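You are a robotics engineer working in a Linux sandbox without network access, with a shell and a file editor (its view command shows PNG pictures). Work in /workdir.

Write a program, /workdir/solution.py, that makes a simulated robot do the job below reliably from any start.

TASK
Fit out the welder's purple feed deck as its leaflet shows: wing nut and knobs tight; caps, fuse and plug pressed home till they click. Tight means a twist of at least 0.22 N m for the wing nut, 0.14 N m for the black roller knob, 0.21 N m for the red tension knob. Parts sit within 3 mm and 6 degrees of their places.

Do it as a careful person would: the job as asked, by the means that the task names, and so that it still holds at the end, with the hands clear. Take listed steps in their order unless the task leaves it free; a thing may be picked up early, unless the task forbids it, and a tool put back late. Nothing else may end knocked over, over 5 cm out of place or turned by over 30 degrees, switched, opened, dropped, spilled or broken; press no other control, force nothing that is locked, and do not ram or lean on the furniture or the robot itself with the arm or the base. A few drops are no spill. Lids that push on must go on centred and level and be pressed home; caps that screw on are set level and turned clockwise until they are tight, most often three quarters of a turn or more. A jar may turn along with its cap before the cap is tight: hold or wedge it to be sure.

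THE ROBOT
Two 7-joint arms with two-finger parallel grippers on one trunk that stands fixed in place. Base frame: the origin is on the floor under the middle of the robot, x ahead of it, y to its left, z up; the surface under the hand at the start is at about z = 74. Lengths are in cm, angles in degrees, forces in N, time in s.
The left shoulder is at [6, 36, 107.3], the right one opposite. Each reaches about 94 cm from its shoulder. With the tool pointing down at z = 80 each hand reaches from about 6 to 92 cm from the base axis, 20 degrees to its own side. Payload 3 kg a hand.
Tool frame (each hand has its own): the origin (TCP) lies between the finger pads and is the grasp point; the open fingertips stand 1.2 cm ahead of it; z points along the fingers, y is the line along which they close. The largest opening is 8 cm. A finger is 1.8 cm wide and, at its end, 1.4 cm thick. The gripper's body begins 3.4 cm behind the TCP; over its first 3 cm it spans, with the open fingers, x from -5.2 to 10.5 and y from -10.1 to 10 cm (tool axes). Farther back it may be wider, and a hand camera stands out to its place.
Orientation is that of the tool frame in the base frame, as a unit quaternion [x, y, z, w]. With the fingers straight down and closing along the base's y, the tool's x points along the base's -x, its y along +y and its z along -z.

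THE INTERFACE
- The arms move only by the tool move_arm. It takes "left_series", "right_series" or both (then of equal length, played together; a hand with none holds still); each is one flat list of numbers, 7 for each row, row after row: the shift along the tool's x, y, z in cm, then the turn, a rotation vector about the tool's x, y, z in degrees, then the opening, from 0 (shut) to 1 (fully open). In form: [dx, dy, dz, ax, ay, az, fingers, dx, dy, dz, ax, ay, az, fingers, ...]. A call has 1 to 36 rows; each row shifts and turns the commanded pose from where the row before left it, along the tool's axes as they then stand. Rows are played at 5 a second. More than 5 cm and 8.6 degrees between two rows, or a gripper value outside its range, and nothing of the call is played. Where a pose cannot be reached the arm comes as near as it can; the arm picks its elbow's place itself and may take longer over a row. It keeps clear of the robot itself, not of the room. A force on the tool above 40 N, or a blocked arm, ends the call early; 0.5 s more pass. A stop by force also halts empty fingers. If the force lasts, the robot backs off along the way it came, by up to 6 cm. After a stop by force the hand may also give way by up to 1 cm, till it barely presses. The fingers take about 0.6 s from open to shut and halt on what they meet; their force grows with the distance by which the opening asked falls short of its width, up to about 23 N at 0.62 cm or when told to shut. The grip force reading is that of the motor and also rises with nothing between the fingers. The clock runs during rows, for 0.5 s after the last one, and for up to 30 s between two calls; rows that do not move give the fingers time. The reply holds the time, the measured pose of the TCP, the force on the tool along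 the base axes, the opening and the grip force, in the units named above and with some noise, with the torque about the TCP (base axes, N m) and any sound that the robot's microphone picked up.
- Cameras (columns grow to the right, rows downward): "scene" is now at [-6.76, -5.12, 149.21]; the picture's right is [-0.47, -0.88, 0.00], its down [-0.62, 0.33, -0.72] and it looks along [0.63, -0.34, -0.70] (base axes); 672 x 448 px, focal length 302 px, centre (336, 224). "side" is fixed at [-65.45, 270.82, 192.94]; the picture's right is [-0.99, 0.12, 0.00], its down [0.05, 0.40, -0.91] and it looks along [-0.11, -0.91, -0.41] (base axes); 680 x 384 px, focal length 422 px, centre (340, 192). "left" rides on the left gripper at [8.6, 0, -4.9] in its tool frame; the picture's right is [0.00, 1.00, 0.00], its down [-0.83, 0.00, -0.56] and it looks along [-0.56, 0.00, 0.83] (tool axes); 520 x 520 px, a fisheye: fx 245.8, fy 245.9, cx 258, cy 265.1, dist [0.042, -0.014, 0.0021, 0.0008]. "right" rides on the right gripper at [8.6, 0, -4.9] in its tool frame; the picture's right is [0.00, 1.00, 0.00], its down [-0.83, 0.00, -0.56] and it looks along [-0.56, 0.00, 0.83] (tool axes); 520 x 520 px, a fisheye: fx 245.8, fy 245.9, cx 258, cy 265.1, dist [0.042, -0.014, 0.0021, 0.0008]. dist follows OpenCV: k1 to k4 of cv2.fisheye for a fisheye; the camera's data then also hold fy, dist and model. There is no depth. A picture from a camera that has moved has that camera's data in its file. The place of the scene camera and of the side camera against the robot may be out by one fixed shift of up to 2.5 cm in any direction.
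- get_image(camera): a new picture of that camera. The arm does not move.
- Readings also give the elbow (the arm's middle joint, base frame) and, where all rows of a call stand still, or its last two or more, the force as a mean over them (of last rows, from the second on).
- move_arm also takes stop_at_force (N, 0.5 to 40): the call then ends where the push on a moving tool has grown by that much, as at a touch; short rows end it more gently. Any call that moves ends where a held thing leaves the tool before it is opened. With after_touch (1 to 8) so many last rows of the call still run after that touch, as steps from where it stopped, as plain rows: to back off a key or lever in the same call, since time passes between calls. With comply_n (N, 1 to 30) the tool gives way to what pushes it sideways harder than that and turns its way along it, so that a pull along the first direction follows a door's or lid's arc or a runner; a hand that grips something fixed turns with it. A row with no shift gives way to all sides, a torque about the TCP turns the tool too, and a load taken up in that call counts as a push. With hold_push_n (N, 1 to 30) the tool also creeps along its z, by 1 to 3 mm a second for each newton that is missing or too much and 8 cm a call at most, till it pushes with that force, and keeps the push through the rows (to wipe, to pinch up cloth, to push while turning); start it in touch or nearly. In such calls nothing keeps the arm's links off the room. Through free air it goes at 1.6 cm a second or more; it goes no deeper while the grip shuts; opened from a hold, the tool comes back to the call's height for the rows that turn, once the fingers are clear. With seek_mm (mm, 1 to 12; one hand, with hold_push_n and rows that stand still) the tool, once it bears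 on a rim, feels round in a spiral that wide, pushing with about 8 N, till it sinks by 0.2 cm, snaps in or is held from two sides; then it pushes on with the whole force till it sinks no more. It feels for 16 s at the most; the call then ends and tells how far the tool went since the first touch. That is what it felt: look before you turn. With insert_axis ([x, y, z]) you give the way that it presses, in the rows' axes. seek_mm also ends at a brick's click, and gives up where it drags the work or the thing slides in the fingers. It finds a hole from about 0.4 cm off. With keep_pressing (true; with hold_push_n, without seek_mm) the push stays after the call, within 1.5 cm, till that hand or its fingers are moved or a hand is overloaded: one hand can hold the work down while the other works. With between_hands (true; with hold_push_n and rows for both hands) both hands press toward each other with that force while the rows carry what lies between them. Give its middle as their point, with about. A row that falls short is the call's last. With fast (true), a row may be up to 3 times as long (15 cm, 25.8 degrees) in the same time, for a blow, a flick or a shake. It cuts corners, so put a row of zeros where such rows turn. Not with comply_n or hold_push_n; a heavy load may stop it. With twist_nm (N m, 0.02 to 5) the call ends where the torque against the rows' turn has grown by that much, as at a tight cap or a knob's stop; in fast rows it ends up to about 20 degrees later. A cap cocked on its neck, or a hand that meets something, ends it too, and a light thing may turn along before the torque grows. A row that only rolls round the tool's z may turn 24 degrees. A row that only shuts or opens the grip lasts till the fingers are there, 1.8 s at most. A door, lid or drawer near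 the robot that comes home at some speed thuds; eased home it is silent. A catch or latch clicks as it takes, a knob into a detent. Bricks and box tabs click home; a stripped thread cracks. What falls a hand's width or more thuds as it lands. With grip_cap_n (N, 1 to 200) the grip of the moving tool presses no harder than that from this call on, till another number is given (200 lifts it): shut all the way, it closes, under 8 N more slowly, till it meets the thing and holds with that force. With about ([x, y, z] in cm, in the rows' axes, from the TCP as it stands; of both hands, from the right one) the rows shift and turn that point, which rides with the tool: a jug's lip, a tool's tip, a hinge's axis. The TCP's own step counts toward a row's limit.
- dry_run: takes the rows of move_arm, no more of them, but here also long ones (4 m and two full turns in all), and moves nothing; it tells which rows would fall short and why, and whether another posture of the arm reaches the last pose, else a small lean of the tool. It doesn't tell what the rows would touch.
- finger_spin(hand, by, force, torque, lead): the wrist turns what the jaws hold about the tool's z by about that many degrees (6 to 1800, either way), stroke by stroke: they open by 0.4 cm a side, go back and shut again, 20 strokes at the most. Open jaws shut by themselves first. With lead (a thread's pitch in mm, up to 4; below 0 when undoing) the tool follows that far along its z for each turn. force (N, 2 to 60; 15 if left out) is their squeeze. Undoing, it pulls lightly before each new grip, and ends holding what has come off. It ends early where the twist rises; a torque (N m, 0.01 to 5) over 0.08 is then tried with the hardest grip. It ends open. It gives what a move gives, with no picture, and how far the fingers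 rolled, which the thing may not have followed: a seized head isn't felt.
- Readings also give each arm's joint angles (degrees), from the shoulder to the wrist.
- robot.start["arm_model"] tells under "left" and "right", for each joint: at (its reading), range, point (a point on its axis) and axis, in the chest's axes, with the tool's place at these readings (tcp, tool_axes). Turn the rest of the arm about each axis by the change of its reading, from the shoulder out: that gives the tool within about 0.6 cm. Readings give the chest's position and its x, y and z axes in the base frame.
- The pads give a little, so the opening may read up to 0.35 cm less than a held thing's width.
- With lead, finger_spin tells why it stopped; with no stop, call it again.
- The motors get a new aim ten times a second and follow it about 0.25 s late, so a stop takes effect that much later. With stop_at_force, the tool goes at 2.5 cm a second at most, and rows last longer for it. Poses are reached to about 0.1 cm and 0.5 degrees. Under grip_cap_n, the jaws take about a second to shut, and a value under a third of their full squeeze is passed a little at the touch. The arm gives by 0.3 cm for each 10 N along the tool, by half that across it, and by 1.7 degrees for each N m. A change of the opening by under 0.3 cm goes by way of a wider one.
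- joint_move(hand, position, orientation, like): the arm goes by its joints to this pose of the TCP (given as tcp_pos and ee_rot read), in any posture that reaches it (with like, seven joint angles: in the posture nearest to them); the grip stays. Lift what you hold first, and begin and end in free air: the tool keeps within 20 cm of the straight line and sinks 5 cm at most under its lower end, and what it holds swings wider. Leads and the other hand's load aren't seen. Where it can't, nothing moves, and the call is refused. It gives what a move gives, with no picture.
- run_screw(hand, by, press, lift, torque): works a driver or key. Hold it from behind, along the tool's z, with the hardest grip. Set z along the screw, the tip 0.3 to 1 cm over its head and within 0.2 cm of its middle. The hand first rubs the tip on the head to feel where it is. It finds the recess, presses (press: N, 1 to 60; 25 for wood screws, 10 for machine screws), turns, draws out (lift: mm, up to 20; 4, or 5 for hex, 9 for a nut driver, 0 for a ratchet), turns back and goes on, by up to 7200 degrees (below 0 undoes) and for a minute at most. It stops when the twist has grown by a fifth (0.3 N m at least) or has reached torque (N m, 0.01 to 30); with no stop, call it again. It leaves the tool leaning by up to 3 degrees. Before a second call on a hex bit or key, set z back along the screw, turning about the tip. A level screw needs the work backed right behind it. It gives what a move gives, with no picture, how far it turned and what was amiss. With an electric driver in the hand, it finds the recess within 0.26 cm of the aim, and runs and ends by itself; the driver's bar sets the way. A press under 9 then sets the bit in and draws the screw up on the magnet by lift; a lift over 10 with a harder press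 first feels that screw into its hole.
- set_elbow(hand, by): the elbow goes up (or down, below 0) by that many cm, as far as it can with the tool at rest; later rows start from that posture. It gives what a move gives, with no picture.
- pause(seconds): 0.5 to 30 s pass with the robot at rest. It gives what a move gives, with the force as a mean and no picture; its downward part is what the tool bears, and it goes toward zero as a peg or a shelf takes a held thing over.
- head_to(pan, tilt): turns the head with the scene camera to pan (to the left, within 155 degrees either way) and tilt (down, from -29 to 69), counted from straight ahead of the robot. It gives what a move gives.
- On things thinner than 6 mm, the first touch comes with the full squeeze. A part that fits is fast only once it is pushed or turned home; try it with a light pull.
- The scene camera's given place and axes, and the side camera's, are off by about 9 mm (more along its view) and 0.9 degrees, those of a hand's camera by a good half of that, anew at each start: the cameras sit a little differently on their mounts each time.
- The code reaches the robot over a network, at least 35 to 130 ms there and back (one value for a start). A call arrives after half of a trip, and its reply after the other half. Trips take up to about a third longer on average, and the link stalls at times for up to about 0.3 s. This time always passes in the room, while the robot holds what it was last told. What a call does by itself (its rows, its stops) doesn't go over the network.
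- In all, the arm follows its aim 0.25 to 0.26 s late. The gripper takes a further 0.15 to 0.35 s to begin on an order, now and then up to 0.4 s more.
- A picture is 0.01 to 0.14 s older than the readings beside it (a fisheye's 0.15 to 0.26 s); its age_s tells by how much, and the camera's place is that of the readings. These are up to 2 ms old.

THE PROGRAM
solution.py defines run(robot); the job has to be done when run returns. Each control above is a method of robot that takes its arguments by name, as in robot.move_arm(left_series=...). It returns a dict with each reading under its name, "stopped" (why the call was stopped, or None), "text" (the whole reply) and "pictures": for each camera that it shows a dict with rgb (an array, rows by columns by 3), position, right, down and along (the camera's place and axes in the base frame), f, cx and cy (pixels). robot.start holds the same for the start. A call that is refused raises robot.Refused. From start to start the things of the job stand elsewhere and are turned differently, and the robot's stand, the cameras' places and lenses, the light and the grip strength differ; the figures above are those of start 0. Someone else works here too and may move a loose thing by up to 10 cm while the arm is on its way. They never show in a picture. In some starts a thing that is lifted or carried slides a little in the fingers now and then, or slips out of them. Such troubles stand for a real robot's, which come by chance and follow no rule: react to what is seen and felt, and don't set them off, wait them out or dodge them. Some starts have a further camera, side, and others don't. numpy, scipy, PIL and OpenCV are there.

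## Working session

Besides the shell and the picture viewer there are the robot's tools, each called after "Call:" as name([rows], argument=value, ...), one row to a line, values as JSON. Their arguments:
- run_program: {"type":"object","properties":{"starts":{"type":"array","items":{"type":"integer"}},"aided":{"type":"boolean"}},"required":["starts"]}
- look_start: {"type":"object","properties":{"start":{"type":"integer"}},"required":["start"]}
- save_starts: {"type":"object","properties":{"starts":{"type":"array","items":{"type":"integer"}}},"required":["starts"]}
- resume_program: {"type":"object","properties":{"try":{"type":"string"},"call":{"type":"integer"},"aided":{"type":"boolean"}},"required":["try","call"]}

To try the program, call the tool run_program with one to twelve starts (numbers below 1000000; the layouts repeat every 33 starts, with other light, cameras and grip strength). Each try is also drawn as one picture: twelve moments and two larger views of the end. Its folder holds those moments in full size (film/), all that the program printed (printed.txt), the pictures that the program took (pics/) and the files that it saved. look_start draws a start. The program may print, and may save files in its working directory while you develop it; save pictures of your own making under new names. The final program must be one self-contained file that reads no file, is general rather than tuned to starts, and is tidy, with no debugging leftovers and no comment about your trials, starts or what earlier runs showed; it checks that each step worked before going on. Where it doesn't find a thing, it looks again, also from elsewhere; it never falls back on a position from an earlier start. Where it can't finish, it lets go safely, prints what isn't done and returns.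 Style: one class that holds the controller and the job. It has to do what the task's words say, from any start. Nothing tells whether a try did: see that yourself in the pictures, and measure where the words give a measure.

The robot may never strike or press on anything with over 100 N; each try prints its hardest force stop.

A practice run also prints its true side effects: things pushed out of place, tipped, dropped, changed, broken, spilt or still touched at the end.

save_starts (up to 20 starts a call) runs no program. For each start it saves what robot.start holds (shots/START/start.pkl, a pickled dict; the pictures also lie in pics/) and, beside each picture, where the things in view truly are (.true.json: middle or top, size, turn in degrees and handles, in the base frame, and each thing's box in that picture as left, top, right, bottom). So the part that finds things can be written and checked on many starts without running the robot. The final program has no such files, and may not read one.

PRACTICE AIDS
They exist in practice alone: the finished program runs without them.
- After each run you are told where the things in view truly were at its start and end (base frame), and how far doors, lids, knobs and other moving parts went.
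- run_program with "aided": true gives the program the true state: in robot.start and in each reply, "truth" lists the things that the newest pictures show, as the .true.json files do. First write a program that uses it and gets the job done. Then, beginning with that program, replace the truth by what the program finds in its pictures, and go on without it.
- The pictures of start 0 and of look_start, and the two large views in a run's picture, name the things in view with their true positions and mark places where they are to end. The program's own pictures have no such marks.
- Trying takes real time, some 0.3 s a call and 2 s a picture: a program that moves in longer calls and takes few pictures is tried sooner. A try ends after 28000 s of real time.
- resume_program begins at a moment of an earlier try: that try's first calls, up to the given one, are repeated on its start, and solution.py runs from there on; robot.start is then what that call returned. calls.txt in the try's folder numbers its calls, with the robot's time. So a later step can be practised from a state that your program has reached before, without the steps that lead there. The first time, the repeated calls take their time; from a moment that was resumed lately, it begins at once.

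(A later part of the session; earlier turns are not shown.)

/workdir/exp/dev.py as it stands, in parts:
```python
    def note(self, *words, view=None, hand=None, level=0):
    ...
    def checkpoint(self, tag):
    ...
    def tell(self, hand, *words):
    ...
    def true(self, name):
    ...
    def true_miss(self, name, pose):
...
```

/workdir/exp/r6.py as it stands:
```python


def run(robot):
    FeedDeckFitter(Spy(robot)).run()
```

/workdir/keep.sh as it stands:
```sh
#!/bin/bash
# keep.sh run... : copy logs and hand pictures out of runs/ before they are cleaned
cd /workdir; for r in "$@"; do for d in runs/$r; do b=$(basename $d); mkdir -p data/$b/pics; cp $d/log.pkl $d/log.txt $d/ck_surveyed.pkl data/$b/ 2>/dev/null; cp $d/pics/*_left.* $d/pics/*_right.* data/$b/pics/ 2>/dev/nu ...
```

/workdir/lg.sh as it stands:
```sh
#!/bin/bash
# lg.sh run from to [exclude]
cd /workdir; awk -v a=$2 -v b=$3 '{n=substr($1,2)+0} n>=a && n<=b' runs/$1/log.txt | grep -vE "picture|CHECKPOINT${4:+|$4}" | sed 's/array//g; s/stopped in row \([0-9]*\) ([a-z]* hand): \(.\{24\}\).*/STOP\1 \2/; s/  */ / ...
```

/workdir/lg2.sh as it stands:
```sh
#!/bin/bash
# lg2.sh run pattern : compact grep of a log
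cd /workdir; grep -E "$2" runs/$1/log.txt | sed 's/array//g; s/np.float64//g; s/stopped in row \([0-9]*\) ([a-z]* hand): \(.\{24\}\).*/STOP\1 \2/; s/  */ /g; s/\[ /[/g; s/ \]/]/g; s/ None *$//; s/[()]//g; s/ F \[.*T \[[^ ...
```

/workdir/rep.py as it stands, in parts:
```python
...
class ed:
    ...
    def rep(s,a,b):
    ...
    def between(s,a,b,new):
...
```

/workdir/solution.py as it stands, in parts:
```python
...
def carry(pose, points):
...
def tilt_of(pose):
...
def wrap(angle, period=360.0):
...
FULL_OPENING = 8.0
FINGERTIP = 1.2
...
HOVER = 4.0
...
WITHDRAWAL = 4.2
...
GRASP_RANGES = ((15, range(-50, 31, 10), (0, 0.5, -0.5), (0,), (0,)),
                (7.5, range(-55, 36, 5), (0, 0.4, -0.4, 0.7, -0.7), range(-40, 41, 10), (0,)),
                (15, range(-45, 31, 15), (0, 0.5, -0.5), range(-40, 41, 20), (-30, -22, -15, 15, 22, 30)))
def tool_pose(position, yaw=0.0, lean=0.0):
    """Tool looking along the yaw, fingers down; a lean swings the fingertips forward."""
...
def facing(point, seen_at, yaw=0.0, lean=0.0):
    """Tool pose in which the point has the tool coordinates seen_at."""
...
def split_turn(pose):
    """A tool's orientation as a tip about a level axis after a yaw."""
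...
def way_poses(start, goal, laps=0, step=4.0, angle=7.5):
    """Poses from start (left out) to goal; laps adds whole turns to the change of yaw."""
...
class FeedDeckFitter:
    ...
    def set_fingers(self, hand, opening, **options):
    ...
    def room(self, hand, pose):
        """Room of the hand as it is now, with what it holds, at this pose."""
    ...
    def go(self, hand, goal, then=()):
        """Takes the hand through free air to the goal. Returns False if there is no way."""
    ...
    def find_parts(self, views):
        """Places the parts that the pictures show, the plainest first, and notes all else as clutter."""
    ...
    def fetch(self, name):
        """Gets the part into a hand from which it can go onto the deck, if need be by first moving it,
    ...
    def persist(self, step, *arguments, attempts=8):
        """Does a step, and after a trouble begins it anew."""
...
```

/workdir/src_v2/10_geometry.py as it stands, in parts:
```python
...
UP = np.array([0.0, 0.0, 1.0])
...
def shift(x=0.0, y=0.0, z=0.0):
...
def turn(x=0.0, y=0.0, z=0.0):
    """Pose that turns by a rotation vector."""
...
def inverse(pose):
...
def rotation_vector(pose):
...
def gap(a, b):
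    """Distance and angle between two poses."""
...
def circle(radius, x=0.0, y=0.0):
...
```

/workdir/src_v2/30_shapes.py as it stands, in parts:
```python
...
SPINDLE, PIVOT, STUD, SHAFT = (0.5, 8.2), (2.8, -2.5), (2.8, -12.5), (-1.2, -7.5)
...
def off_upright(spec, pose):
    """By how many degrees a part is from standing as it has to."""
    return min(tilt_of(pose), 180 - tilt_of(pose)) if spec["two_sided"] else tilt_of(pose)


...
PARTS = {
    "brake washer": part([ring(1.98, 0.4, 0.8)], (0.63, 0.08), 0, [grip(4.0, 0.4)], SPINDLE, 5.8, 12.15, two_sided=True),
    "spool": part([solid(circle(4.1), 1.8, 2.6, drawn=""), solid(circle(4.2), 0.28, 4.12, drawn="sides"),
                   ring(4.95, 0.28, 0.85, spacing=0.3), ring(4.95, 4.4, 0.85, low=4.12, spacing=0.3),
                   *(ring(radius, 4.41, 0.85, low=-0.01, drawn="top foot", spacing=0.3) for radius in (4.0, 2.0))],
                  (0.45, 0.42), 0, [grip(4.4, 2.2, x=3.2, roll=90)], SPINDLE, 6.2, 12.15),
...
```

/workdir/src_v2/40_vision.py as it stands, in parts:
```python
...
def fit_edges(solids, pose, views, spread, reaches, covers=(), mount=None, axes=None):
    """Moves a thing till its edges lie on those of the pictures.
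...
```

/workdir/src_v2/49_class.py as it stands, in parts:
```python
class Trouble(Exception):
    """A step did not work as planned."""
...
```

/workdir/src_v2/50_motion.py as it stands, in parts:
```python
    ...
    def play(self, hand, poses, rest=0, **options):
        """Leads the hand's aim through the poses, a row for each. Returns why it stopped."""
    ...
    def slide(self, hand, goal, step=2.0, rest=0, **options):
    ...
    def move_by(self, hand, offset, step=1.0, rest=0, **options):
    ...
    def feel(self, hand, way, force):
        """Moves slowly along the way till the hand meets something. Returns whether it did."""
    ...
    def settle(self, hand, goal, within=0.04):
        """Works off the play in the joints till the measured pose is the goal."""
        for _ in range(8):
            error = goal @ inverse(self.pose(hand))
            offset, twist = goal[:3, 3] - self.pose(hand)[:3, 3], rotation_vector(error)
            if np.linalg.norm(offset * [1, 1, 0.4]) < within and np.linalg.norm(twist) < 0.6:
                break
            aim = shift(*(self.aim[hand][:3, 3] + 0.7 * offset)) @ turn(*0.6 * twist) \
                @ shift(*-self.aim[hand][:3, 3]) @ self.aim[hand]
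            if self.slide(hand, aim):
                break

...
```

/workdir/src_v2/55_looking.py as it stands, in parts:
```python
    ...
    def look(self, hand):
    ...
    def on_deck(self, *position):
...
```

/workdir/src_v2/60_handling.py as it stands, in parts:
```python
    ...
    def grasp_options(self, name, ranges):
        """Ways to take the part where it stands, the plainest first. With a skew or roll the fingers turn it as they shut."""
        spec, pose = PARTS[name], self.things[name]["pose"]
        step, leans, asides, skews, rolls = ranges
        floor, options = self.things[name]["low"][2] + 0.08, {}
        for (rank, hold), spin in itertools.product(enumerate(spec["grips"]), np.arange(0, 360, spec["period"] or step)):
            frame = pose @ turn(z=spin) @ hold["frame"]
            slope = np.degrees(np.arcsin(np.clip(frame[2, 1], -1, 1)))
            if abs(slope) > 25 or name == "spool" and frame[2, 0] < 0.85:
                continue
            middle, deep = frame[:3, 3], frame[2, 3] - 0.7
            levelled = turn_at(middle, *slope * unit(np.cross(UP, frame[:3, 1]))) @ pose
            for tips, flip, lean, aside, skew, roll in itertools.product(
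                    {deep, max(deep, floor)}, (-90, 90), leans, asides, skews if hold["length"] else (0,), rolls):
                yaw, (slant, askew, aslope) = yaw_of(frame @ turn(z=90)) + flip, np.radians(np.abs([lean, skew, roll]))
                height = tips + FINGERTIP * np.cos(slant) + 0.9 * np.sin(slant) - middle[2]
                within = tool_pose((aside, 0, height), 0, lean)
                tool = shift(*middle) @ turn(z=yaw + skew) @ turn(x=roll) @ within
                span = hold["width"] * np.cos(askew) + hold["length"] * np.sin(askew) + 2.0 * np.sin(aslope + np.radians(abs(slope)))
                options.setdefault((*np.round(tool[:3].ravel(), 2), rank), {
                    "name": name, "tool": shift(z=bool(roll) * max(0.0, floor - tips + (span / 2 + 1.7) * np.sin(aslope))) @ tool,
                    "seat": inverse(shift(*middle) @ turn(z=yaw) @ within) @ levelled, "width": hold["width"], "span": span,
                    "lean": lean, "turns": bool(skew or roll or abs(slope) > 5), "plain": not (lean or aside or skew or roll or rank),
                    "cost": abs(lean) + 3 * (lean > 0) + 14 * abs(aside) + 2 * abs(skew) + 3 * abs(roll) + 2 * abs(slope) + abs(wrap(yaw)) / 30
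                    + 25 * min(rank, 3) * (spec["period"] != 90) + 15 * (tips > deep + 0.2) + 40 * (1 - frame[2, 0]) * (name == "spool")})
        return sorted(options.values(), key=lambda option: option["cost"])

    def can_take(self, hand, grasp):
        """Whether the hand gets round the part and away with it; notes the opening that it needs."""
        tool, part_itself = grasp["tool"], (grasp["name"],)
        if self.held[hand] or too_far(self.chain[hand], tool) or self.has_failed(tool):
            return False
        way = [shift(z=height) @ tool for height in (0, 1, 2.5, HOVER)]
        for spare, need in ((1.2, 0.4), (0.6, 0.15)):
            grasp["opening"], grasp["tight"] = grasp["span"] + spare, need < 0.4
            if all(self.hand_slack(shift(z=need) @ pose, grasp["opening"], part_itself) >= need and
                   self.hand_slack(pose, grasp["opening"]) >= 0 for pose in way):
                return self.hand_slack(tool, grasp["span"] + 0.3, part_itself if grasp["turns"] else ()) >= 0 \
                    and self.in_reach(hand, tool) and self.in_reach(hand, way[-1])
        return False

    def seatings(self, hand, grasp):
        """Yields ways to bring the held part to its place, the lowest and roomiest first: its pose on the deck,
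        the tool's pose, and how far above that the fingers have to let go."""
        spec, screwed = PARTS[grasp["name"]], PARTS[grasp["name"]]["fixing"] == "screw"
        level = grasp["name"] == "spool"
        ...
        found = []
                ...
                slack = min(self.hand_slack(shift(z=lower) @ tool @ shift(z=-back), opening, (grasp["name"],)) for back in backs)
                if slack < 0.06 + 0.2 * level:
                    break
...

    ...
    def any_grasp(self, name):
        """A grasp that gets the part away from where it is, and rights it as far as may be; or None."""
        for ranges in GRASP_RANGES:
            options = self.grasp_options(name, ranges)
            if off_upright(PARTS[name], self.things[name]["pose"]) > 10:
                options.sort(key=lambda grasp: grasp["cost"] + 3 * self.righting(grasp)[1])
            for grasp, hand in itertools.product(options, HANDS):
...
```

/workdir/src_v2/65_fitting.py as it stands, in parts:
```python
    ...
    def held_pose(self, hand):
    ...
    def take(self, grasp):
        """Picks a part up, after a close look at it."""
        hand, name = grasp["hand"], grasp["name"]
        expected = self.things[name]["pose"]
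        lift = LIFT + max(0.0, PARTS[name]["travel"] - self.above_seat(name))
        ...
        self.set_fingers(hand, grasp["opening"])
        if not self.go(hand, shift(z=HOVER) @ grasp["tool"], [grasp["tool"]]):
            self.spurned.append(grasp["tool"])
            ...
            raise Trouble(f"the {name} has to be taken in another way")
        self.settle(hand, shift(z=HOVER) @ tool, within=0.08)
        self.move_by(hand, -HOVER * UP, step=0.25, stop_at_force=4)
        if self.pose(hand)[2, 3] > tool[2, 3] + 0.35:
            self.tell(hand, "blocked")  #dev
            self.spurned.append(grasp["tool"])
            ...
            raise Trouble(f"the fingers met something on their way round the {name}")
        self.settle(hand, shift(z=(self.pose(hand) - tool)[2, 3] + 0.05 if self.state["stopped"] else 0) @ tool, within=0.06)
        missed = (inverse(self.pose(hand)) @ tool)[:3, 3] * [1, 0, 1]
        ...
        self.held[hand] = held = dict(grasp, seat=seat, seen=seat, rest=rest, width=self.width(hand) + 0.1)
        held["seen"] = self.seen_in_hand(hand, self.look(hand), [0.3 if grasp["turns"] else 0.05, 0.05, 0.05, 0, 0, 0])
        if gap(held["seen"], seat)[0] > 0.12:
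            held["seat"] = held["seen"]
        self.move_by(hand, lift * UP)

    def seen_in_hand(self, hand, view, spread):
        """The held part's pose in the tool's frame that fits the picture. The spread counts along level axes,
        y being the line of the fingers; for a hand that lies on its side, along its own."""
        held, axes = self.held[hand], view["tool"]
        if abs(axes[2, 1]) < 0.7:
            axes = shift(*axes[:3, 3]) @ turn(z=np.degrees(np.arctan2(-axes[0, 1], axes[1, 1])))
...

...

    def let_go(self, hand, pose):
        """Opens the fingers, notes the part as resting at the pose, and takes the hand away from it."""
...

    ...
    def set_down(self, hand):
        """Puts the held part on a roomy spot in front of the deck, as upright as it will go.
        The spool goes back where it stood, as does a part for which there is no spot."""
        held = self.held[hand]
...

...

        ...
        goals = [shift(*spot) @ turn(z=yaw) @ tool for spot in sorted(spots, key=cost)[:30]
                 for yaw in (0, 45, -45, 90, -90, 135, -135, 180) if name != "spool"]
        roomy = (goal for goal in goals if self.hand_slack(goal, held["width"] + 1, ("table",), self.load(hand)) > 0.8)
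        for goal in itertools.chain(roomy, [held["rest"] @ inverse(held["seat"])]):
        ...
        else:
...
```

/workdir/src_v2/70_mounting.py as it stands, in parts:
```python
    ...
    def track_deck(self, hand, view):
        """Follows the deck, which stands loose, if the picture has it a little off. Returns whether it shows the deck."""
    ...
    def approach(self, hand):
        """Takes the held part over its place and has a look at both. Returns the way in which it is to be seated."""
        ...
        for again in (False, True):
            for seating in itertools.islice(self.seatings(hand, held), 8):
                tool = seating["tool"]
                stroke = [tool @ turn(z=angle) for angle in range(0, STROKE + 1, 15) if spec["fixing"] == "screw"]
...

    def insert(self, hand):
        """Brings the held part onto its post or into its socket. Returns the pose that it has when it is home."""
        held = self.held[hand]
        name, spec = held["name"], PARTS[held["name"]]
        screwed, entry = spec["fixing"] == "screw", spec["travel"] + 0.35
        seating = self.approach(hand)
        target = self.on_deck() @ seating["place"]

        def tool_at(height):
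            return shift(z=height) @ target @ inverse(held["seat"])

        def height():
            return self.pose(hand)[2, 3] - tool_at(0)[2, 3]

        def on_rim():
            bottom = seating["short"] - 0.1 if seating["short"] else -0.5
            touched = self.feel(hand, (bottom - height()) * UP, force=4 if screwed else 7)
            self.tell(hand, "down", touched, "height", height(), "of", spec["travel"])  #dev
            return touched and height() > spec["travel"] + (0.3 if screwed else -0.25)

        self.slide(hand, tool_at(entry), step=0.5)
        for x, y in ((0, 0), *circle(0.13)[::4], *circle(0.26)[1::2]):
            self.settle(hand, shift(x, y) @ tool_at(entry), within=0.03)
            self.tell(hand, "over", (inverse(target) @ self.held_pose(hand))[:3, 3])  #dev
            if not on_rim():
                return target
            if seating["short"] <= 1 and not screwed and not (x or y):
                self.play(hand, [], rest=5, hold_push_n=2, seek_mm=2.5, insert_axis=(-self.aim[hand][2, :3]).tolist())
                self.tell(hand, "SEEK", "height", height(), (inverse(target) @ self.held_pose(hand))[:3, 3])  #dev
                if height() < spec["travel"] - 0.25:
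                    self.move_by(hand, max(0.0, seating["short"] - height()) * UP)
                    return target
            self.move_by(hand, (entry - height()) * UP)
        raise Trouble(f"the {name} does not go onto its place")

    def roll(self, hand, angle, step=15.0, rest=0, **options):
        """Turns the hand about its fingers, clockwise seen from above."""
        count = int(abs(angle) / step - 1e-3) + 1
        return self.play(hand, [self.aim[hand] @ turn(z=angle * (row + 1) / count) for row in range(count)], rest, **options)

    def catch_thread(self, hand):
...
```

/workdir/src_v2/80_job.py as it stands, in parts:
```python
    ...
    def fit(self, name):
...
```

```bash
cd /workdir && cat > p.py <<'E'
from rep import *
with ed('src/65_fitting.py') as f:
    f.between('    def seen_in_hand(', '    def let_go(', '''    def seen_in_hand(self, hand, view, spread, slid=0.0):
        """The held part's pose in the tool's frame that fits the picture, and the share of its edges that match.
        The spread counts along level axes, y being the line of the fingers; for a hand on its side, along its own."""
        held, axes = self.held[hand], view["tool"]
        if abs(axes[2, 1]) < 0.7:
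            axes = shift(*axes[:3, 3]) @ turn(z=np.degrees(np.arctan2(-axes[0, 1], axes[1, 1])))
        pose, share = fit_edges(PARTS[held["name"]]["solids"], view["tool"] @ shift(z=slid) @ held["seen"], [view], spread,
                                (10, 6, 4, 3, 2, 1.5), axes=axes)
        seen = inverse(view["tool"]) @ pose
        self.note("hold", held["name"], "moved", seen[:3, 3] - held["seen"][:3, 3], rotation_vector(seen @ inverse(held["seen"])), "share", share, "true-held", self.true_miss(held["name"], view["tool"] @ held["seat"]), level=spread[0] == 0.4)  #dev
        return seen if share > 0.35 else held["seen"], share

    def check_hold(self, hand, view):
        """Notes how the part has slid in the fingers since it was last seen there."""
        held = self.held[hand]
        name = held["name"]
        seen, share = self.seen_in_hand(hand, view, [0.3, 0.1, 0.3, 1, 0, 1] if name == "spool" else [0.01, 0.01, 0.4, 0.2, 0.7, 0])
        if share < 0.45:
            far, merit = max((self.seen_in_hand(hand, view, [0.4, 0.05, 0.4, 0.5, 2, 1], slid)
                              for slid in np.arange(0, 0.7 + 0.4 * PARTS[name]["radius"], 0.6)), key=lambda fit: fit[1])
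            if merit > share + 0.25 and gap(far, held["seen"])[0] > 0.75:
                self.note("FAR SLIDE", far[:3, 3] - held["seen"][:3, 3], merit, self.true_miss(name, view["tool"] @ far))  #dev
                seen = far
        slid, turned = gap(seen, held["seen"])
        if slid > 0.07 or turned > 2 or name in ("spool", "pressure arm"):
            held["seat"], held["seen"] = seen if name == "spool" else seen @ inverse(held["seen"]) @ held["seat"], seen

''')
    f.rep('''[0.3 if grasp["turns"] else 0.05, 0.05, 0.05, 0, 0, 0])
''','''[0.3 if grasp["turns"] else 0.05, 0.05, 0.05, 0, 0, 0])[0]
''')
with ed('src/60_handling.py') as f:
    f.rep('def seatings(self, hand, grasp):','def seatings(self, hand, grasp, need=0.06):')
    f.rep('if slack < 0.06 + 0.2 * level:','if slack < need + 0.2 * level:')
with ed('src/70_mounting.py') as f:
    f.rep('''            for seating in itertools.islice(self.seatings(hand, held), 8):
''','''            for seating in (seating for need in (0.06, -0.06) for seating in itertools.islice(self.seatings(hand, held, need), 8)):
''')
    f.between('    def insert(', '    def roll(', '''    def insert(self, hand):
        """Brings the held part onto its post or into its socket. Returns the pose that it has when it is home."""
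        held = self.held[hand]
        name, spec = held["name"], PARTS[held["name"]]
        seating, screwed = self.approach(hand), spec["fixing"] == "screw"
        seeks = seating["short"] <= 1 and not screwed
        if seeks and spec["period"]:
            tries = [(0, 0, steps * min(4.5, 9 / spec["radius"])) for steps in (1, -1, 2, -2)]
        else:
            tries = [(x, y, 0) for x, y in (circle(0.35)[::6] if seeks else (*circle(0.13)[::4], *circle(0.26)[1::2]))]

        def tool_at(height, x=0.0, y=0.0, yaw=0.0):
            return shift(x, y, height) @ self.on_deck() @ seating["place"] @ turn(z=yaw) @ inverse(held["seat"])

        def height():
            return self.pose(hand)[2, 3] - tool_at(0)[2, 3]

        def goes_on():
            bottom = seating["short"] - 0.1 if seating["short"] else -0.5
            touched = self.feel(hand, (bottom - height()) * UP, force=4 if screwed else 7)
            self.tell(hand, "down", touched, "height", height(), "of", spec["travel"])  #dev
            if not touched or height() < spec["travel"] + (0.3 if screwed else -0.25):
                return True
            if not seeks:
                return False
            self.play(hand, [], rest=5, hold_push_n=2, seek_mm=2.5, insert_axis=(-self.aim[hand][2, :3]).tolist())
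            self.tell(hand, "SEEK", "height", height())  #dev
            return height() < spec["travel"] - 0.25

        entry = spec["travel"] + 0.35
        for number, offset in enumerate([(), (), *tries]):
            if number in (1, 8):
                self.move_by(hand, 1.2 * UP)
                view, entry = self.look(hand), spec["travel"] + 0.35
                self.check_hold(hand, view)
                self.track_deck(hand, view)
            self.slide(hand, tool_at(max(entry, height()), *offset), step=0.5)
            if height() < entry + 0.2 or not self.move_by(hand, (entry - height()) * UP, step=0.25, stop_at_force=7):
                self.settle(hand, tool_at(entry, *offset), within=0.03)
                self.tell(hand, "over", offset, (inverse(self.on_deck() @ seating["place"]) @ self.held_pose(hand))[:3, 3])  #dev
                if goes_on():
                    if seeks and height() < seating["short"] - 0.2:
                        self.move_by(hand, (seating["short"] - height()) * UP)
                    return self.on_deck() @ seating["place"]
            entry = max(entry, height() + 0.3)
            self.move_by(hand, (entry - height()) * UP)
        raise Trouble(f"the {name} does not go onto its place")

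''')
with ed('src/50_motion.py') as f:
    f.rep('''            if self.slide(hand, aim):
''','''            if self.slide(hand, aim, stop_at_force=10):
''')
E
python3 p.py && ./build.sh exp/quiet.py exp/dev.py exp/r6.py && cat src/10_geometry.py | sed -n 1,125p | grep -A12 -E "^def (way_poses|unit|circle|gap)"
```

```text
def unit(v):
    v = np.asarray(v, float)
    return v / np.maximum(np.linalg.norm(v, axis=-1, keepdims=True), 1e-12)


def shift(x=0.0, y=0.0, z=0.0):
    pose = np.eye(4)
    pose[:3, 3] = x, y, z
    return pose


def turn(x=0.0, y=0.0, z=0.0):
    """Pose that turns by a rotation vector."""
--
def gap(a, b):
    """Distance and angle between two poses."""
    return np.linalg.norm(a[:3, 3] - b[:3, 3]), np.linalg.norm(rotation_vector(inverse(a) @ b))


def yaw_of(pose):
    return np.degrees(np.arctan2(pose[1, 0], pose[0, 0]))


def tilt_of(pose):
    return np.degrees(np.arccos(np.clip(pose[2, 2], -1, 1)))


--
def circle(radius, x=0.0, y=0.0):
    angles = np.arange(24) * np.pi / 12
    return np.c_[x + radius * np.cos(angles), y + radius * np.sin(angles)]


def rectangle(length, width, x=0.0, y=0.0):
    return np.array([[1, 1], [-1, 1], [-1, -1], [1, -1]]) * [length / 2, width / 2] + [x, y]


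def is_round(outline):
```

```bash
cd /workdir && ./lg.sh 032_start9 95 135 | grep -E "over|down|shut" | cut -c1-175; ./lg2.sh 031_start30 "spool " | sed -n 3,14p | cut -c1-150; grep -h "TESTDROP spool [pw]" data/*/log.txt | wc -l;  grep -hE "SEARCH spool \[" data/*/log.txt | sed 's/array//g' | grep -oE "\(\(\[[^(]*$" | cut -c1-60 | uniq
```

```text
[108] 206.9 shut [-0.02 0. 0.] | at [-0.37 25.52 9.22] yaw -90.00 F [0.51 0.08 0.12] T [0.01 0.06 -0.03] w 4.38 41.80
[123] 225.6 over [0.01 -0.02 6.28] | at [0.47 11.85 14.69] yaw 0.16 F [0.3 0. -4.5] T [0.2 0.01 0.] w 4.38 42.10
[124] 230.2 down False height 3.69 of 5.95 | at [0.53 11.94 12.08] yaw 0.16 F [-0.1 -0.2 -5.6] T [0.2 -0.01 0.] w 4.38 42.00
[99] 191.2 TAKE spool right lean 0 yaw -89.88 opening 5.60 turns False
[103] 201.9 refit spool [1.81 25.48 5.56] moved 0.03 yaw 0.15 share 0.79 miss [-0.01, 0.03, -0.05], 90
[110] 210.6 hold spool moved [-0. 0.03 0.05] [0. -0. -0.] share 0.74 true-held [-0.01, 0.07, -0.05], 90
[113] 215.1 TROUBLE the spool slipped out of the fingers
[122] 229.2 SEARCH spool [-0.46 25.07 1.61] 19 0.78 90, [0.03, 0.01, -0.05], 90 [0.09, 19.2 , 0.21], -90.0, 90
[133] 252.7 SEARCH spool [0.05 19.19 5.56] 13 0.73 90, [0.02, 0.05, -0.05], 90 [0.09, 19.2 , 0.21], -90.0, 90
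[133] 252.7 TAKE spool right lean 0 yaw -89.98 opening 5.60 turns False
[138] 266.0 refit spool [2.26 19.13 5.56] moved 0.03 yaw 179.84 share 0.62 miss [0.03, 0.06, -0.05], 90
[144] 273.9 hold spool moved [-0. 0.02 0.05] [0. -0. -0.] share 0.69 true-held [0.04, 0.1 , -0.02], 90
[148] 283.9 hold spool moved [0.01 -0.05 0.03] [-0.16 -0. -0.42] share 0.60 true-held [-0.03, -0.08, -0.04], 0
[177] 319.0 DONE spool 0.01 0.53 [-0.01, -0. , 0.01], 0
[177] 319.0 TAKE spool washer right lean 0 yaw -59.96 opening 4.80 turns False
6
(([-4.11, 19.08, -0.49]), -86.0, 79)
(([-0.51, 25.64, -0.11]), -90.0, 90)
(([-0.63, 25.33, -0.4 ]), -90.0, 90)
(([ 0.09, 19.2 ,  0.21]), -90.0, 90)
(([0.82, 3.99, 4.01]), 2.0, 90)
```

```bash
cd /workdir && cat > p.py <<'E'
from rep import *
with ed('src/30_shapes.py') as f:
    f.rep('''    """By how many degrees a part is from standing as it has to."""
''','''    """By how many degrees a part is from standing as it has to be taken; the spool on its rim."""
    if spec is PARTS["spool"]:
        return abs(tilt_of(pose) - 90)
''')
with ed('src/60_handling.py') as f:
    f.rep('''"span": span,
                    "lean": lean,''','''"span": span,
                    "away": UP, "lean": lean,''')
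    f.rep('''    def can_take(self''','''    def core_grasps(self):
        """Ways to pinch the spool where it lies flat: aslant under its upper flange, on the wire short of its middle."""
        pose = self.things["spool"]["pose"]
        frame = pose @ shift(*PARTS["spool"]["middle"]) @ turn(x=180 * (pose[2, 2] < 0))
        options = []
        for lean, yaw in itertools.product((-50, -45), range(0, 360, 10)):
            tool = frame @ turn(z=yaw) @ facing((1.5, 0, 0.3), (0.9, 0, FINGERTIP), 0, lean)
            options.append({"name": "spool", "tool": tool, "seat": inverse(tool) @ pose, "width": 7.8, "span": FULL_OPENING - 0.3,
                            "away": -tool[:3, 2], "lean": lean, "turns": True,
                            "cost": 50 * abs(tool[2, 1]) + abs(lean + 50) + abs(wrap(split_turn(tool)[1])) / 30})
        return options

    def can_take(self''')
    f.rep('''        way = [shift(z=height) @ tool for height in (0, 1, 2.5, HOVER)]
''','''        way = [shift(*distance * grasp["away"]) @ tool for distance in (0, 1, 2.5, HOVER)]
''')
    f.rep('grasp["span"] + spare, need < 0.4','min(grasp["span"] + spare, FULL_OPENING), need < 0.4')
    f.rep('''        for ranges in GRASP_RANGES:
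            options = self.grasp_options(name, ranges)
            if off_upright(PARTS[name], self.things[name]["pose"]) > 10:
''','''        tilt = off_upright(PARTS[name], self.things[name]["pose"])
        for ranges in GRASP_RANGES:
            options = self.core_grasps() if name == "spool" and tilt > 45 else self.grasp_options(name, ranges)
            if tilt > 10:
''')
with ed('src/65_fitting.py') as f:
    f.rep('''        hand, name = grasp["hand"], grasp["name"]
        expected''','''        hand, name, away = grasp["hand"], grasp["name"], grasp["away"]
        expected''')
    f.rep('''self.go(hand, shift(z=HOVER) @ grasp["tool"], [grasp["tool"]])''','''self.go(hand, shift(*HOVER * away) @ grasp["tool"], [grasp["tool"]])''')
    f.rep('''        self.settle(hand, shift(z=HOVER) @ tool, within=0.08)
        self.move_by(hand, -HOVER * UP, step=0.25, stop_at_force=4)
        if self.pose(hand)[2, 3] > tool[2, 3] + 0.35:
''','''        self.settle(hand, shift(*HOVER * away) @ tool, within=0.08)
        touched = self.move_by(hand, -HOVER * away, step=0.25, stop_at_force=4)
        short = (self.pose(hand) - tool)[:3, 3] @ away
        if short > 0.35:
''')
    f.rep('''shift(z=(self.pose(hand) - tool)[2, 3] + 0.05 if self.state["stopped"] else 0) @ tool''','''shift(*(short + 0.05) * bool(touched) * away) @ tool''')
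    f.rep('''        self.move_by(hand, lift * UP)
''','''        self.move_by(hand, lift * UP)
        if name == "spool" and off_upright(PARTS[name], rest) > 45:
            self.move_by(hand, 6 * UP)
            self.spy(hand, name)  #dev
            self.go(hand, self.aim[hand] @ turn(y=90))
            self.spy(hand, name)  #dev
''')
    f.rep('''        The spool goes back where it stood, as does a part for which there is no spot."""''','''        A spool that stood goes back there, as does a part for which there is no spot."""''')
    f.rep('''if name != "spool"]
        roomy''','''if name != "spool" or off_upright(spec, held["rest"]) > 45]
        roomy''')
E
python3 p.py && cat > exp/flat.py <<'E'

    def spy(self, hand, name):
        if name == "spool":
            self.look(hand); self.tell(hand, "SPY", self.true(name), self.true_miss(name, self.held_pose(hand)))

    def run(self):
        if "deck" not in self.things:
            self.find_parts(self.persist(self.survey, attempts=3)); self.checkpoint("surveyed")
            self.persist(self.fit, "brake washer"); self.mounted = ["brake washer"]
            hand = self.fetch("spool"); rng = np.random.default_rng(int(abs(self.on_deck()[0, 3]) * 1000))
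            s = next(self.seatings(hand, self.held[hand]))
            for _ in range(30):
                x, y = rng.uniform(-24, 8), rng.uniform(-3, 34)
                g = shift(x - SPINDLE[0], y - SPINDLE[1], 0) @ s["tool"]
                if np.hypot(x - SPINDLE[0], y - SPINDLE[1]) > 6 and any(self.room(hand, shift(z=up) @ g) > 1 and self.go(hand, shift(z=up) @ g) for up in (3, 5, 7.5)): break
            self.last_seen["spool"] = carry(self.held_pose(hand), PARTS["spool"]["middle"]); self.held[hand] = None
            self.set_fingers(hand, 8); self.play(hand, [], rest=5)
            for pose in way_poses(self.aim[hand], self.aim[hand] @ shift(z=-WITHDRAWAL), step=0.3): self.play(hand, [pose], rest=2)
            self.play(hand, [], rest=5)
            self.tell(hand, "TESTDROP spool", x, y); self.checkpoint("flat")
        try: self.persist(self.fit, "spool", attempts=4)
        except Failure as failure: self.note("FAILURE", failure, self.true("spool")); print("FAILED", failure)
E
./build.sh exp/flat.py exp/dev.py exp/r6.py && python3 - <<'E'
from solution import *
t=tool_pose((0,0,0),0,-50)@turn(y=90); print(t.round(2), tool_pose((0,0,0),0,40).round(2))
E
```

```text
[[ 0.77  0.   -0.64  0.  ]
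 [ 0.    1.    0.    0.  ]
 [ 0.64  0.    0.77  0.  ]
 [ 0.    0.    0.    1.  ]] [[-0.77  0.    0.64  0.  ]
 [ 0.    1.    0.    0.  ]
 [-0.64  0.   -0.77  0.  ]
 [ 0.    0.    0.    1.  ]]
```

```bash
cd /workdir && sed -i 's/self.go(hand, self.aim\[hand\] @ turn(y=90))/self.go(hand, self.aim[hand] @ turn(y=-90))/' src/65_fitting.py && ./build.sh exp/flat.py exp/dev.py exp/r6.py && python3 - <<'E'
from solution import *
print(gap(tool_pose((0,0,0),0,-50)@turn(y=-90), tool_pose((0,0,0),0,40)))
E
```

```text
(np.float64(0.0), np.float64(5.6170009212346945e-15))
```

Call:
run_program(starts=[13,18,29,3], aided=true)

```text
start 13: the program ran to its end; ended at 455 s after 264 calls; force stops 0; side effects: none; picture: runs/033_start13/film.png
truly, at the start (base frame, cm): brake washer middle [53.2, 13.5, 75.5], turned -90.0 degrees; blue wire spool middle [59.3, 9.5, 79.5], turned -90.0 degrees; spool washer middle [53.1, 5.9, 75.5], turned -94.0 degrees; spool collar middle [67.2, 4.9, 74.7], turned -48.0 degrees; drive roller middle [47.3, -34.9, 74.6], turned 157.0 degrees; inlet guide middle [47.1, -16.5, 75.6], turned -42.0 degrees; outlet guide middle [72.8, -35.9, 75.6], turned -117.0 degrees; pressure arm middle [64.8, -46.5, 75.3], turned 108.0 degrees; idler bearing middle [50.9, -51.7, 74.4], turned 101.0 degrees; wing nut middle [73.7, 4.7, 75.2], turned -27.0 degrees; black roller knob middle [41.7, -21.7, 74.9], turned 96.0 degrees; yellow bearing cap middle [54.2, -39.2, 74.6], turned 65.0 degrees; green pivot cap middle [70.9, -41.7, 74.6], turned 169.0 degrees; red tension knob middle [73.3, -46.9, 75.3], turned -126.0 degrees; orange fuse middle [74.9, -42.0, 75.3], turned -129.0 degrees; polarity plug middle [37.1, -37.7,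 75.8], turned -56.0 degrees
truly, at the end (base frame, cm): brake washer middle [60.2, -7.8, 80.0], turned 90.0 degrees; blue wire spool middle [51.8, -5.5, 80.2], turned 1.0 degrees; spool washer middle [53.1, 5.9, 75.5], turned -94.0 degrees; spool collar middle [67.2, 4.9, 74.7], turned -48.0 degrees; drive roller middle [47.3, -34.9, 74.6], turned 157.0 degrees; inlet guide middle [47.1, -16.5, 75.6], turned -42.0 degrees; outlet guide middle [72.8, -35.9, 75.6], turned -117.0 degrees; pressure arm middle [64.8, -46.5, 75.3], turned 108.0 degrees; idler bearing middle [50.9, -51.7, 74.4], turned 101.0 degrees; wing nut middle [73.7, 4.7, 75.2], turned -27.0 degrees; black roller knob middle [41.7, -21.7, 74.9], turned 96.0 degrees; yellow bearing cap middle [54.2, -39.2, 74.6], turned 65.0 degrees; green pivot cap middle [70.9, -41.7, 74.6], turned 169.0 degrees; red tension knob middle [73.3, -46.9, 75.3], turned -126.0 degrees; orange fuse middle [74.9, -42.0, 75.3], turned -129.0 degrees; polarity plug middle [37.1, -37.7, 75.8], turned -56.0 degrees
FAILED the spool is not to be found

start 18: the program crashed; ended at 295 s after 156 calls; force stops 0; side effects: none; picture: runs/033_start18/film.png
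truly, at the start (base frame, cm): brake washer middle [53.2, -1.5, 75.5], turned -90.0 degrees; blue wire spool middle [59.3, -5.5, 79.5], turned -90.0 degrees; spool washer middle [52.8, -7.4, 75.5], turned -87.0 degrees; spool collar middle [73.3, -17.8, 74.7], turned -56.0 degrees; drive roller middle [43.7, -42.7, 74.6], turned 137.0 degrees; inlet guide middle [92.5, -55.2, 75.6], turned 11.0 degrees; outlet guide middle [55.2, -55.0, 75.6], turned 78.0 degrees; pressure arm middle [74.2, -34.9, 75.3], turned 85.0 degrees; idler bearing middle [60.8, -61.7, 74.4], turned -122.0 degrees; wing nut middle [70.6, -11.4, 75.2], turned -85.0 degrees; black roller knob middle [38.7, -52.3, 74.9], turned -15.0 degrees; yellow bearing cap middle [62.1, -56.6, 74.6], turned 141.0 degrees; green pivot cap middle [65.3, -49.1, 74.6], turned 175.0 degrees; red tension knob middle [69.5, -64.6, 75.3], turned 67.0 degrees; orange fuse middle [59.5, -50.8, 75.3], turned -153.0 degrees; polarity plug middle [40.9, -57.9, 75.8], turned 18.0 degrees
truly, at the end (base frame, cm): brake washer middle [53.2, -1.5, 75.5], turned -90.0 degrees; blue wire spool middle [59.3, -5.5, 79.5], turned -90.0 degrees; spool washer middle [52.8, -7.4, 75.5], turned -87.0 degrees; spool collar middle [73.3, -17.8, 74.7], turned -56.0 degrees; drive roller middle [43.7, -42.7, 74.6], turned 137.0 degrees; inlet guide middle [92.5, -55.2, 75.6], turned 11.0 degrees; outlet guide middle [55.2, -55.0, 75.6], turned 78.0 degrees; pressure arm middle [74.2, -34.9, 75.3], turned 85.0 degrees; idler bearing middle [60.8, -61.7, 74.4], turned -122.0 degrees; wing nut middle [70.6, -11.4, 75.2], turned -85.0 degrees; black roller knob middle [38.7, -52.3, 74.9], turned -15.0 degrees; yellow bearing cap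 middle [62.1, -56.6, 74.6], turned 141.0 degrees; green pivot cap middle [65.3, -49.1, 74.6], turned 175.0 degrees; red tension knob middle [69.5, -64.6, 75.3], turned 67.0 degrees; orange fuse middle [59.5, -50.8, 75.3], turned -153.0 degrees; polarity plug middle [40.9, -57.9, 75.8], turned 18.0 degrees
Trying again: the left arm was stopped on its way (it fell short).
Trying again: the left arm was stopped on its way (it fell short).
Trying again: the left arm was stopped on its way (it fell short).
Traceback (most recent call last):
  File "solution.py", line 2291, in run
    FeedDeckFitter(Spy(robot)).run()
    ~~~~~~~~~~~~~~~~~~~~~~~~~~~~~~^^
  File "solution.py", line 2198, in run
    self.find_parts(self.persist(self.survey, attempts=3)); self.checkpoint("surveyed")
                    ~~~~~~~~~~~~^^^^^^^^^^^^^^^^^^^^^^^^^
  File "solution.py", line 2165, in persist
    raise Failure("the troubles do not end")
<run_path>.Failure: the troubles do not end

start 29: the program ran to its end; ended at 527 s after 266 calls; force stops 0; side effects: none; picture: runs/033_start29/film.png
truly, at the start (base frame, cm): brake washer middle [63.2, 13.5, 75.5], turned -90.0 degrees; blue wire spool middle [69.3, 9.5, 79.5], turned -90.0 degrees; spool washer middle [63.2, 6.0, 75.5], turned -90.0 degrees; spool collar middle [50.6, -1.9, 74.7], turned 57.0 degrees; drive roller middle [82.8, -24.7, 74.6], turned 38.0 degrees; inlet guide middle [77.9, -37.9, 75.6], turned -60.0 degrees; outlet guide middle [80.4, -43.9, 75.6], turned 77.0 degrees; pressure arm middle [49.0, -37.5, 75.3], turned 85.0 degrees; idler bearing middle [83.3, -7.5, 74.4], turned -179.0 degrees; wing nut middle [82.8, 0.3, 75.2], turned 41.0 degrees; black roller knob middle [76.6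, -51.9, 74.9], turned 41.0 degrees; yellow bearing cap middle [83.2, -18.0, 74.6], turned 170.0 degrees; green pivot cap middle [68.5, -45.0, 74.6], turned 174.0 degrees; red tension knob middle [58.2, -36.1, 75.3], turned -31.0 degrees; orange fuse middle [71.1, -49.6, 75.3], turned -74.0 degrees; polarity plug middle [74.9, -42.9, 75.8], turned -40.0 degrees
truly, at the end (base frame, cm): brake washer middle [70.2, -7.8, 80.0], turned 90.0 degrees; blue wire spool middle [49.6, -14.4, 76.2], turned -5.0 degrees; spool washer middle [63.2, 6.0, 75.5], turned -90.0 degrees; spool collar middle [50.6, -1.9, 74.7], turned 57.0 degrees; drive roller middle [82.8, -24.7, 74.6], turned 38.0 degrees; inlet guide middle [77.9, -37.9, 75.6], turned -60.0 degrees; outlet guide middle [80.4, -43.9, 75.6], turned 77.0 degrees; pressure arm middle [49.0, -37.5, 75.3], turned 85.0 degrees; idler bearing middle [83.3, -7.5, 74.4], turned -179.0 degrees; wing nut middle [82.8, 0.3, 75.2], turned 41.0 degrees; black roller knob middle [76.6, -51.9, 74.9], turned 41.0 degrees; yellow bearing cap middle [83.2, -18.0, 74.6], turned 170.0 degrees; green pivot cap middle [68.5, -45.0, 74.6], turned 174.0 degrees; red tension knob middle [58.2, -36.1, 75.3], turned -31.0 degrees; orange fuse middle [71.1, -49.6, 75.3], turned -74.0 degrees; polarity plug middle [74.9, -42.9, 75.8], turned -40.0 degrees
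FAILED the spool is not to be found

start 3: the program ran to its end; ended at 468 s after 251 calls; force stops 0; side effects: none; picture: runs/033_start3/film.png
truly, at the start (base frame, cm): brake washer middle [63.2, 8.5, 75.5], turned -90.0 degrees; blue wire spool middle [69.3, 4.5, 79.5], turned -90.0 degrees; spool washer middle [63.0, 2.4, 75.5], turned -89.0 degrees; spool collar middle [81.0, 5.7, 74.7], turned -126.0 degrees; drive roller middle [78.5, -48.6, 74.6], turned 37.0 degrees; inlet guide middle [53.4, -9.9, 75.6], turned 156.0 degrees; outlet guide middle [89.9, -50.0, 75.6], turned -49.0 degrees; pressure arm middle [66.9, -43.1, 75.3], turned -171.0 degrees; idler bearing middle [49.8, -30.5, 74.4], turned 52.0 degrees; wing nut middle [77.8, 0.7, 75.2], turned -6.0 degrees; black roller knob middle [82.3, -23.2, 74.9], turned -47.0 degrees; yellow bearing cap middle [50.0, -39.4, 74.6], turned 97.0 degrees; green pivot cap middle [81.1, -37.5, 74.6], turned 11.0 degrees; red tension knob middle [78.1, -55.2, 75.3], turned 147.0 degrees; orange fuse middle [57.9, -38.2, 75.3], turned 140.0 degrees; polarity plug middle [49.7, -49.9, 75.8], turned -170.0 degrees
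truly, at the end (base frame, cm): brake washer middle [70.2, -12.8, 80.0], turned 165.0 degrees; blue wire spool middle [51.2, -52.0, 79.0], turned 102.0 degrees; spool washer middle [63.0, 2.4, 75.5], turned -89.0 degrees; spool collar middle [81.0, 5.7, 74.7], turned -126.0 degrees; drive roller middle [78.5, -48.6, 74.6], turned 37.0 degrees; inlet guide middle [53.4, -9.9, 75.6], turned 156.0 degrees; outlet guide middle [89.9, -50.0, 75.6], turned -49.0 degrees; pressure arm middle [66.9, -43.1, 75.3], turned -171.0 degrees; idler bearing middle [49.8, -30.5, 74.4], turned 52.0 degrees; wing nut middle [77.8, 0.7, 75.2], turned -6.0 degrees; black roller knob middle [82.3, -23.2, 74.9], turned -47.0 degrees; yellow bearing cap middle [50.0, -39.4, 74.6], turned 97.0 degrees; red tension knob middle [78.1, -55.2, 75.3], turned 147.0 degrees; orange fuse middle [57.9, -38.2, 75.3], turned 140.0 degrees; corner gusset middle [77.3, 21.8, 75.6], turned -90.0 degrees; stop pin middle [67.9, 20.6, 76.9], turned -90.0 degrees
FAILED the spool is not to be found
```

```bash
cd /workdir && ./keep.sh '033*'; ./lg2.sh 033_start18 "mount left|LEAP|TROUBLE|picture.*left" | head -24; grep -n "fell\|short\|reach" runs/033_start18/replies.txt | cut -c1-420 | head -4; for s in 13 29 3; do ./lg2.sh 033_start$s "TESTDROP|SEARCH|POST" | head -6 | cut -c1-140; done
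```

```text
[4] 2.3 picture 1 left [47.83 -8.17 99.73] yaw 0.00 tip 0.00
[39] 57.4 mount left [0.43 -0.38 -1.27 0.14 0.5 -0.43] [59.69 -30.97 74.] 0.11 0.86
[43] 66.4 picture 13 left [57.12 -22.06 94.41] yaw -89.84 tip 0.11
[43] 66.4 mount left [0.33 -0.32 -1.3 0.1 0.69 -0.46] [59.81 -30.97 74.] 0.11 0.86
[47] 72.0 picture 14 left [56.94 -21.87 94.63] yaw -0.34 tip 0.26
[47] 72.0 mount left [0.33 -0.27 -1.3 0.17 0.68 -0.46] [59.81 -30.98 74.] 0.11 0.85
[51] 90.2 TROUBLE the left arm was stopped on its way it fell short
[55] 92.0 picture 16 left [46.94 -10.39 97.52] yaw 89.84 tip 0.51
[91] 155.4 mount left [0.34 -0.2 -1.35 0.27 0.77 -0.25] [59.7 -30.96 74.] 0.02 0.92
[96] 165.9 picture 28 left [56.8 -21.98 94.92] yaw -90.00 tip 0.16
[96] 165.9 mount left [0.28 -0.29 -1.34 0.14 0.7 -0.36] [59.8 -30.96 74.] 0.02 0.88
[100] 171.6 picture 29 left [57.1 -22. 94.63] yaw 0.23 tip 0.26
[100] 171.6 mount left [0.31 -0.25 -1.33 0.22 0.7 -0.34] [59.81 -30.98 74.] 0.02 0.85
[104] 189.7 TROUBLE the left arm was stopped on its way it fell short
[108] 191.5 picture 31 left [46.83 -10.52 97.52] yaw 89.60 tip 0.23
[144] 262.3 mount left [0.39 -0.2 -1.33 0.33 0.88 -0.38] [59.68 -30.95 74.] 0.13 0.90
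[148] 271.2 picture 43 left [57.01 -21.99 94.41] yaw -89.84 tip 0.32
[148] 271.2 mount left [0.29 -0.28 -1.32 0.21 0.78 -0.47] [59.82 -30.96 74.] 0.13 0.86
[152] 276.9 picture 44 left [57.03 -22.02 94.62] yaw 0.11 tip 0.23
[152] 276.9 mount left [0.32 -0.25 -1.31 0.24 0.69 -0.47] [59.81 -30.97 74.] 0.13 0.86
[156] 294.8 TROUBLE the left arm was stopped on its way it fell short
51:[51] move_arm {'left_series': 12} left hand out of reach, approached as far as the arm can: row 9 (row 9: joint 1 at its end (1 is at the shoulder); short by 3.7 cm and 0.0 degrees) left joints allow a turn about the tool's z of: [20.0, -300.0]
104:[104] move_arm {'left_series': 12} left hand out of reach, approached as far as the arm can: row 8 (row 8: joint 1 at its end (1 is at the shoulder); short by 0.4 cm and 0.0 degrees) left joints allow a turn about the tool's z of: [20.0, -300.0]
156:[156] move_arm {'left_series': 12} left hand out of reach, approached as far as the arm can: row 8 (row 8: joint 1 at its end (1 is at the shoulder); short by 0.5 cm and 0.0 degrees) left joints allow a turn about the tool's z of: [20.0, -300.0]
[148] 246.4 TESTDROP spool -7.80 10.58 | at [-7.86 18.44 13.34] yaw -0.65 w 7.99 0.10
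[157] 259.0 SEARCH spool [-7.9 10.49 5.] 19 0.00 False [-7.93, 10.47, 4.], 1.0, 0
[167] 272.1 POST spool 1.37 0.00 [-7.93, 10.47, 4.], 1.0, 0
[173] 280.0 SEARCH spool [0. 10. 5.] 19 0.00 False [-7.93, 10.47, 4.], 1.0, 0
[179] 285.9 SEARCH spool [-22. 10. 1.] 19 0.00 False [-7.93, 10.47, 4.], 1.0, 0
[188] 299.3 SEARCH spool [0. 28. 1.6] 19 0.06 90, [-4.17, -29.78, 1.25], 0 [-7.93, 10.47, 4.], 1.0, 0
[143] 270.8 TESTDROP spool -19.23 9.64 | at [-19.38 17.77 13.29] yaw -0.32 w 8.01 0.00
[152] 283.7 SEARCH spool [-19.32 9.7 1.02] 19 0.00 False [-20.11, 1.59, 0.02], -5.0, 180
[158] 289.6 SEARCH spool [-22.01 9.98 1.02] 19 0.00 False [-20.11, 1.59, 0.02], -5.0, 180
[168] 303.5 POST spool 1.59 0.00 [-20.11, 1.59, 0.02], -5.0, 180
[174] 312.9 SEARCH spool [-21.99 -8.02 1.02] 19 0.03 90, [-1.51, 5.22, -2.75], 180 [-20.11, 1.59, 0.02], -5.0, 180
[182] 326.4 SEARCH spool [-22.02 27.98 1.02] 19 0.15 90, [-12.49, -39.58, -2.75], 180 [-20.11, 1.59, 0.02], -5.0, 180
[130] 239.0 TESTDROP spool -11.33 -2.37 | at [-11.39 5.64 15.88] yaw -0.00 w 8.00 0.00
[141] 256.6 SEARCH spool [-11.25 -2.31 0.99] 19 0.00 False [-18.52, -30.97, -0.41], 102.0, 90
[148] 265.7 SEARCH spool [-21.99 -8.02 0.99] 19 0.00 False [-18.52, -30.97, -0.41], 102.0, 90
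[157] 279.3 SEARCH spool [0.01 -8. 6.2] 19 0.00 False [-18.52, -30.97, -0.41], 102.0, 90
[169] 299.0 POST spool 1.50 0.00 [-18.52, -30.97, -0.41], 102.0, 90
[176] 309.8 SEARCH spool [-22.01 9.98 0.99] 19 0.00 False [-18.52, -30.97, -0.41], 102.0, 90
```

```bash
cd /workdir && sed -n 46,52p runs/033_start18/calls.txt | cut -c1-260; sed -n 47,51p runs/033_start18/replies.txt | cut -c1-200; sed -n 120,177p src/20_robot.py
```

```text
46 72.0 s move_arm
47 72.2 s get_image
48 75.3 s move_arm
49 78.8 s joint_move
50 87.4 s move_arm
51 90.2 s move_arm
52 91.0 s move_arm
[47] get_image {'camera': 'left'} 
[48] move_arm {'left_series': 7} left joints allow a turn about the tool's z of: [250.0, -70.0]
[49] joint_move {'hand': 'left'} 
[50] move_arm {'left_series': 36} left joints allow a turn about the tool's z of: [50.0, -310.0]
[51] move_arm {'left_series': 12} left hand out of reach, approached as far as the arm can: row 9 (row 9: joint 1 at its end (1 is at the shoulder); short by 3.7 cm and 0.0 degrees) left joints allow 


def wrist_reach(chain, pose):
    """Where the wrist lies from the shoulder when the tool has this pose."""
    return pose[:3, 3] - 20 * pose[:3, 2] - chain["points"][0]


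def too_far(chain, pose):
    return np.linalg.norm(wrist_reach(chain, pose)) > REACH


def bearing_of(chain, pose):
    reach = wrist_reach(chain, pose)
    return np.degrees(np.arctan2(reach[1], reach[0]))


def arm_points(chain, joints):
    centres = np.einsum("nij,nj->ni", forward(chain, joints)[0][chain["links"]], chain["balls"])
    return np.c_[centres[:, :3], [ball[3] for ball in ARM_BALLS]]


def strain(joints):
    """By how many degrees a posture lies outside those in which the arm follows its rows without swinging its elbow."""
    return max(0.0, (EASY_JOINTS[0] - joints).max(), (joints - EASY_JOINTS[1]).max())


def solve_joints(chain, joints, goal, swivel=None, rounds=8):
    """Joint angles for a tool pose, by the least change or with the elbow swung left by swivel; or None."""
    joints = np.array(joints, float)
    for _ in range(rounds):
        _, points, axes, tool = forward(chain, joints)
        error = np.r_[(goal[:3, 3] - tool[:3, 3]) / 50, cv2.Rodrigues(goal[:3, :3] @ tool[:3, :3].T)[0].ravel()]
        jacobian = np.vstack([np.cross(axes, tool[:3, 3] - points).T / 50, axes.T])
        if swivel is not None:
            line, upper = points[4] - points[0], points[3] - points[0]
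            share = upper @ line / (line @ line)
            left = unit(np.cross(UP, line))
            elbow_rate = np.cross(axes, points[3] - points) @ left * (np.arange(7) < 3)
            wrist_rate = np.cross(axes, points[4] - points) @ left * (np.arange(7) < 4)
            wanted = np.linalg.norm(upper - share * line) * np.sin(np.radians(swivel))
            error = np.r_[error, (wanted - upper @ left) / 400]
            jacobian = np.vstack([jacobian, (elbow_rate - share * wrist_rate) / 400])
        if np.abs(error).max() < 5e-4:
            low, high = chain["range"].T
            return joints if ((joints > low + 4) & (joints < high - 4)).all() and joints[3] > 30 else None
        step = np.degrees(jacobian.T @ np.linalg.solve(jacobian @ jacobian.T + 1e-5 * np.eye(len(error)), error))
        joints += step * min(1.0, 25 / np.abs(step).max())
        joints[3] = max(joints[3], 28.0)
    return None


def way_poses(start, goal, laps=0, step=4.0, angle=7.5):
    """Poses from start (left out) to goal; laps adds whole turns to the change of yaw."""
    (tip_a, yaw_a), (tip_b, yaw_b) = split_turn(start), split_turn(goal)
    swing = wrap(yaw_b - yaw_a) + 360 * laps
    count = int(max(gap(start, goal)[0] / step, (abs(swing) + np.linalg.norm(tip_b - tip_a)) / angle)) + 1
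    return [shift(*(start[:3, 3] + share * (goal[:3, 3] - start[:3, 3]))) @ turn(*(tip_a + share * (tip_b - tip_a)))
            @ turn(z=yaw_a + share * swing) @ FINGERS_DOWN for share in np.arange(1, count + 1) / count]
```

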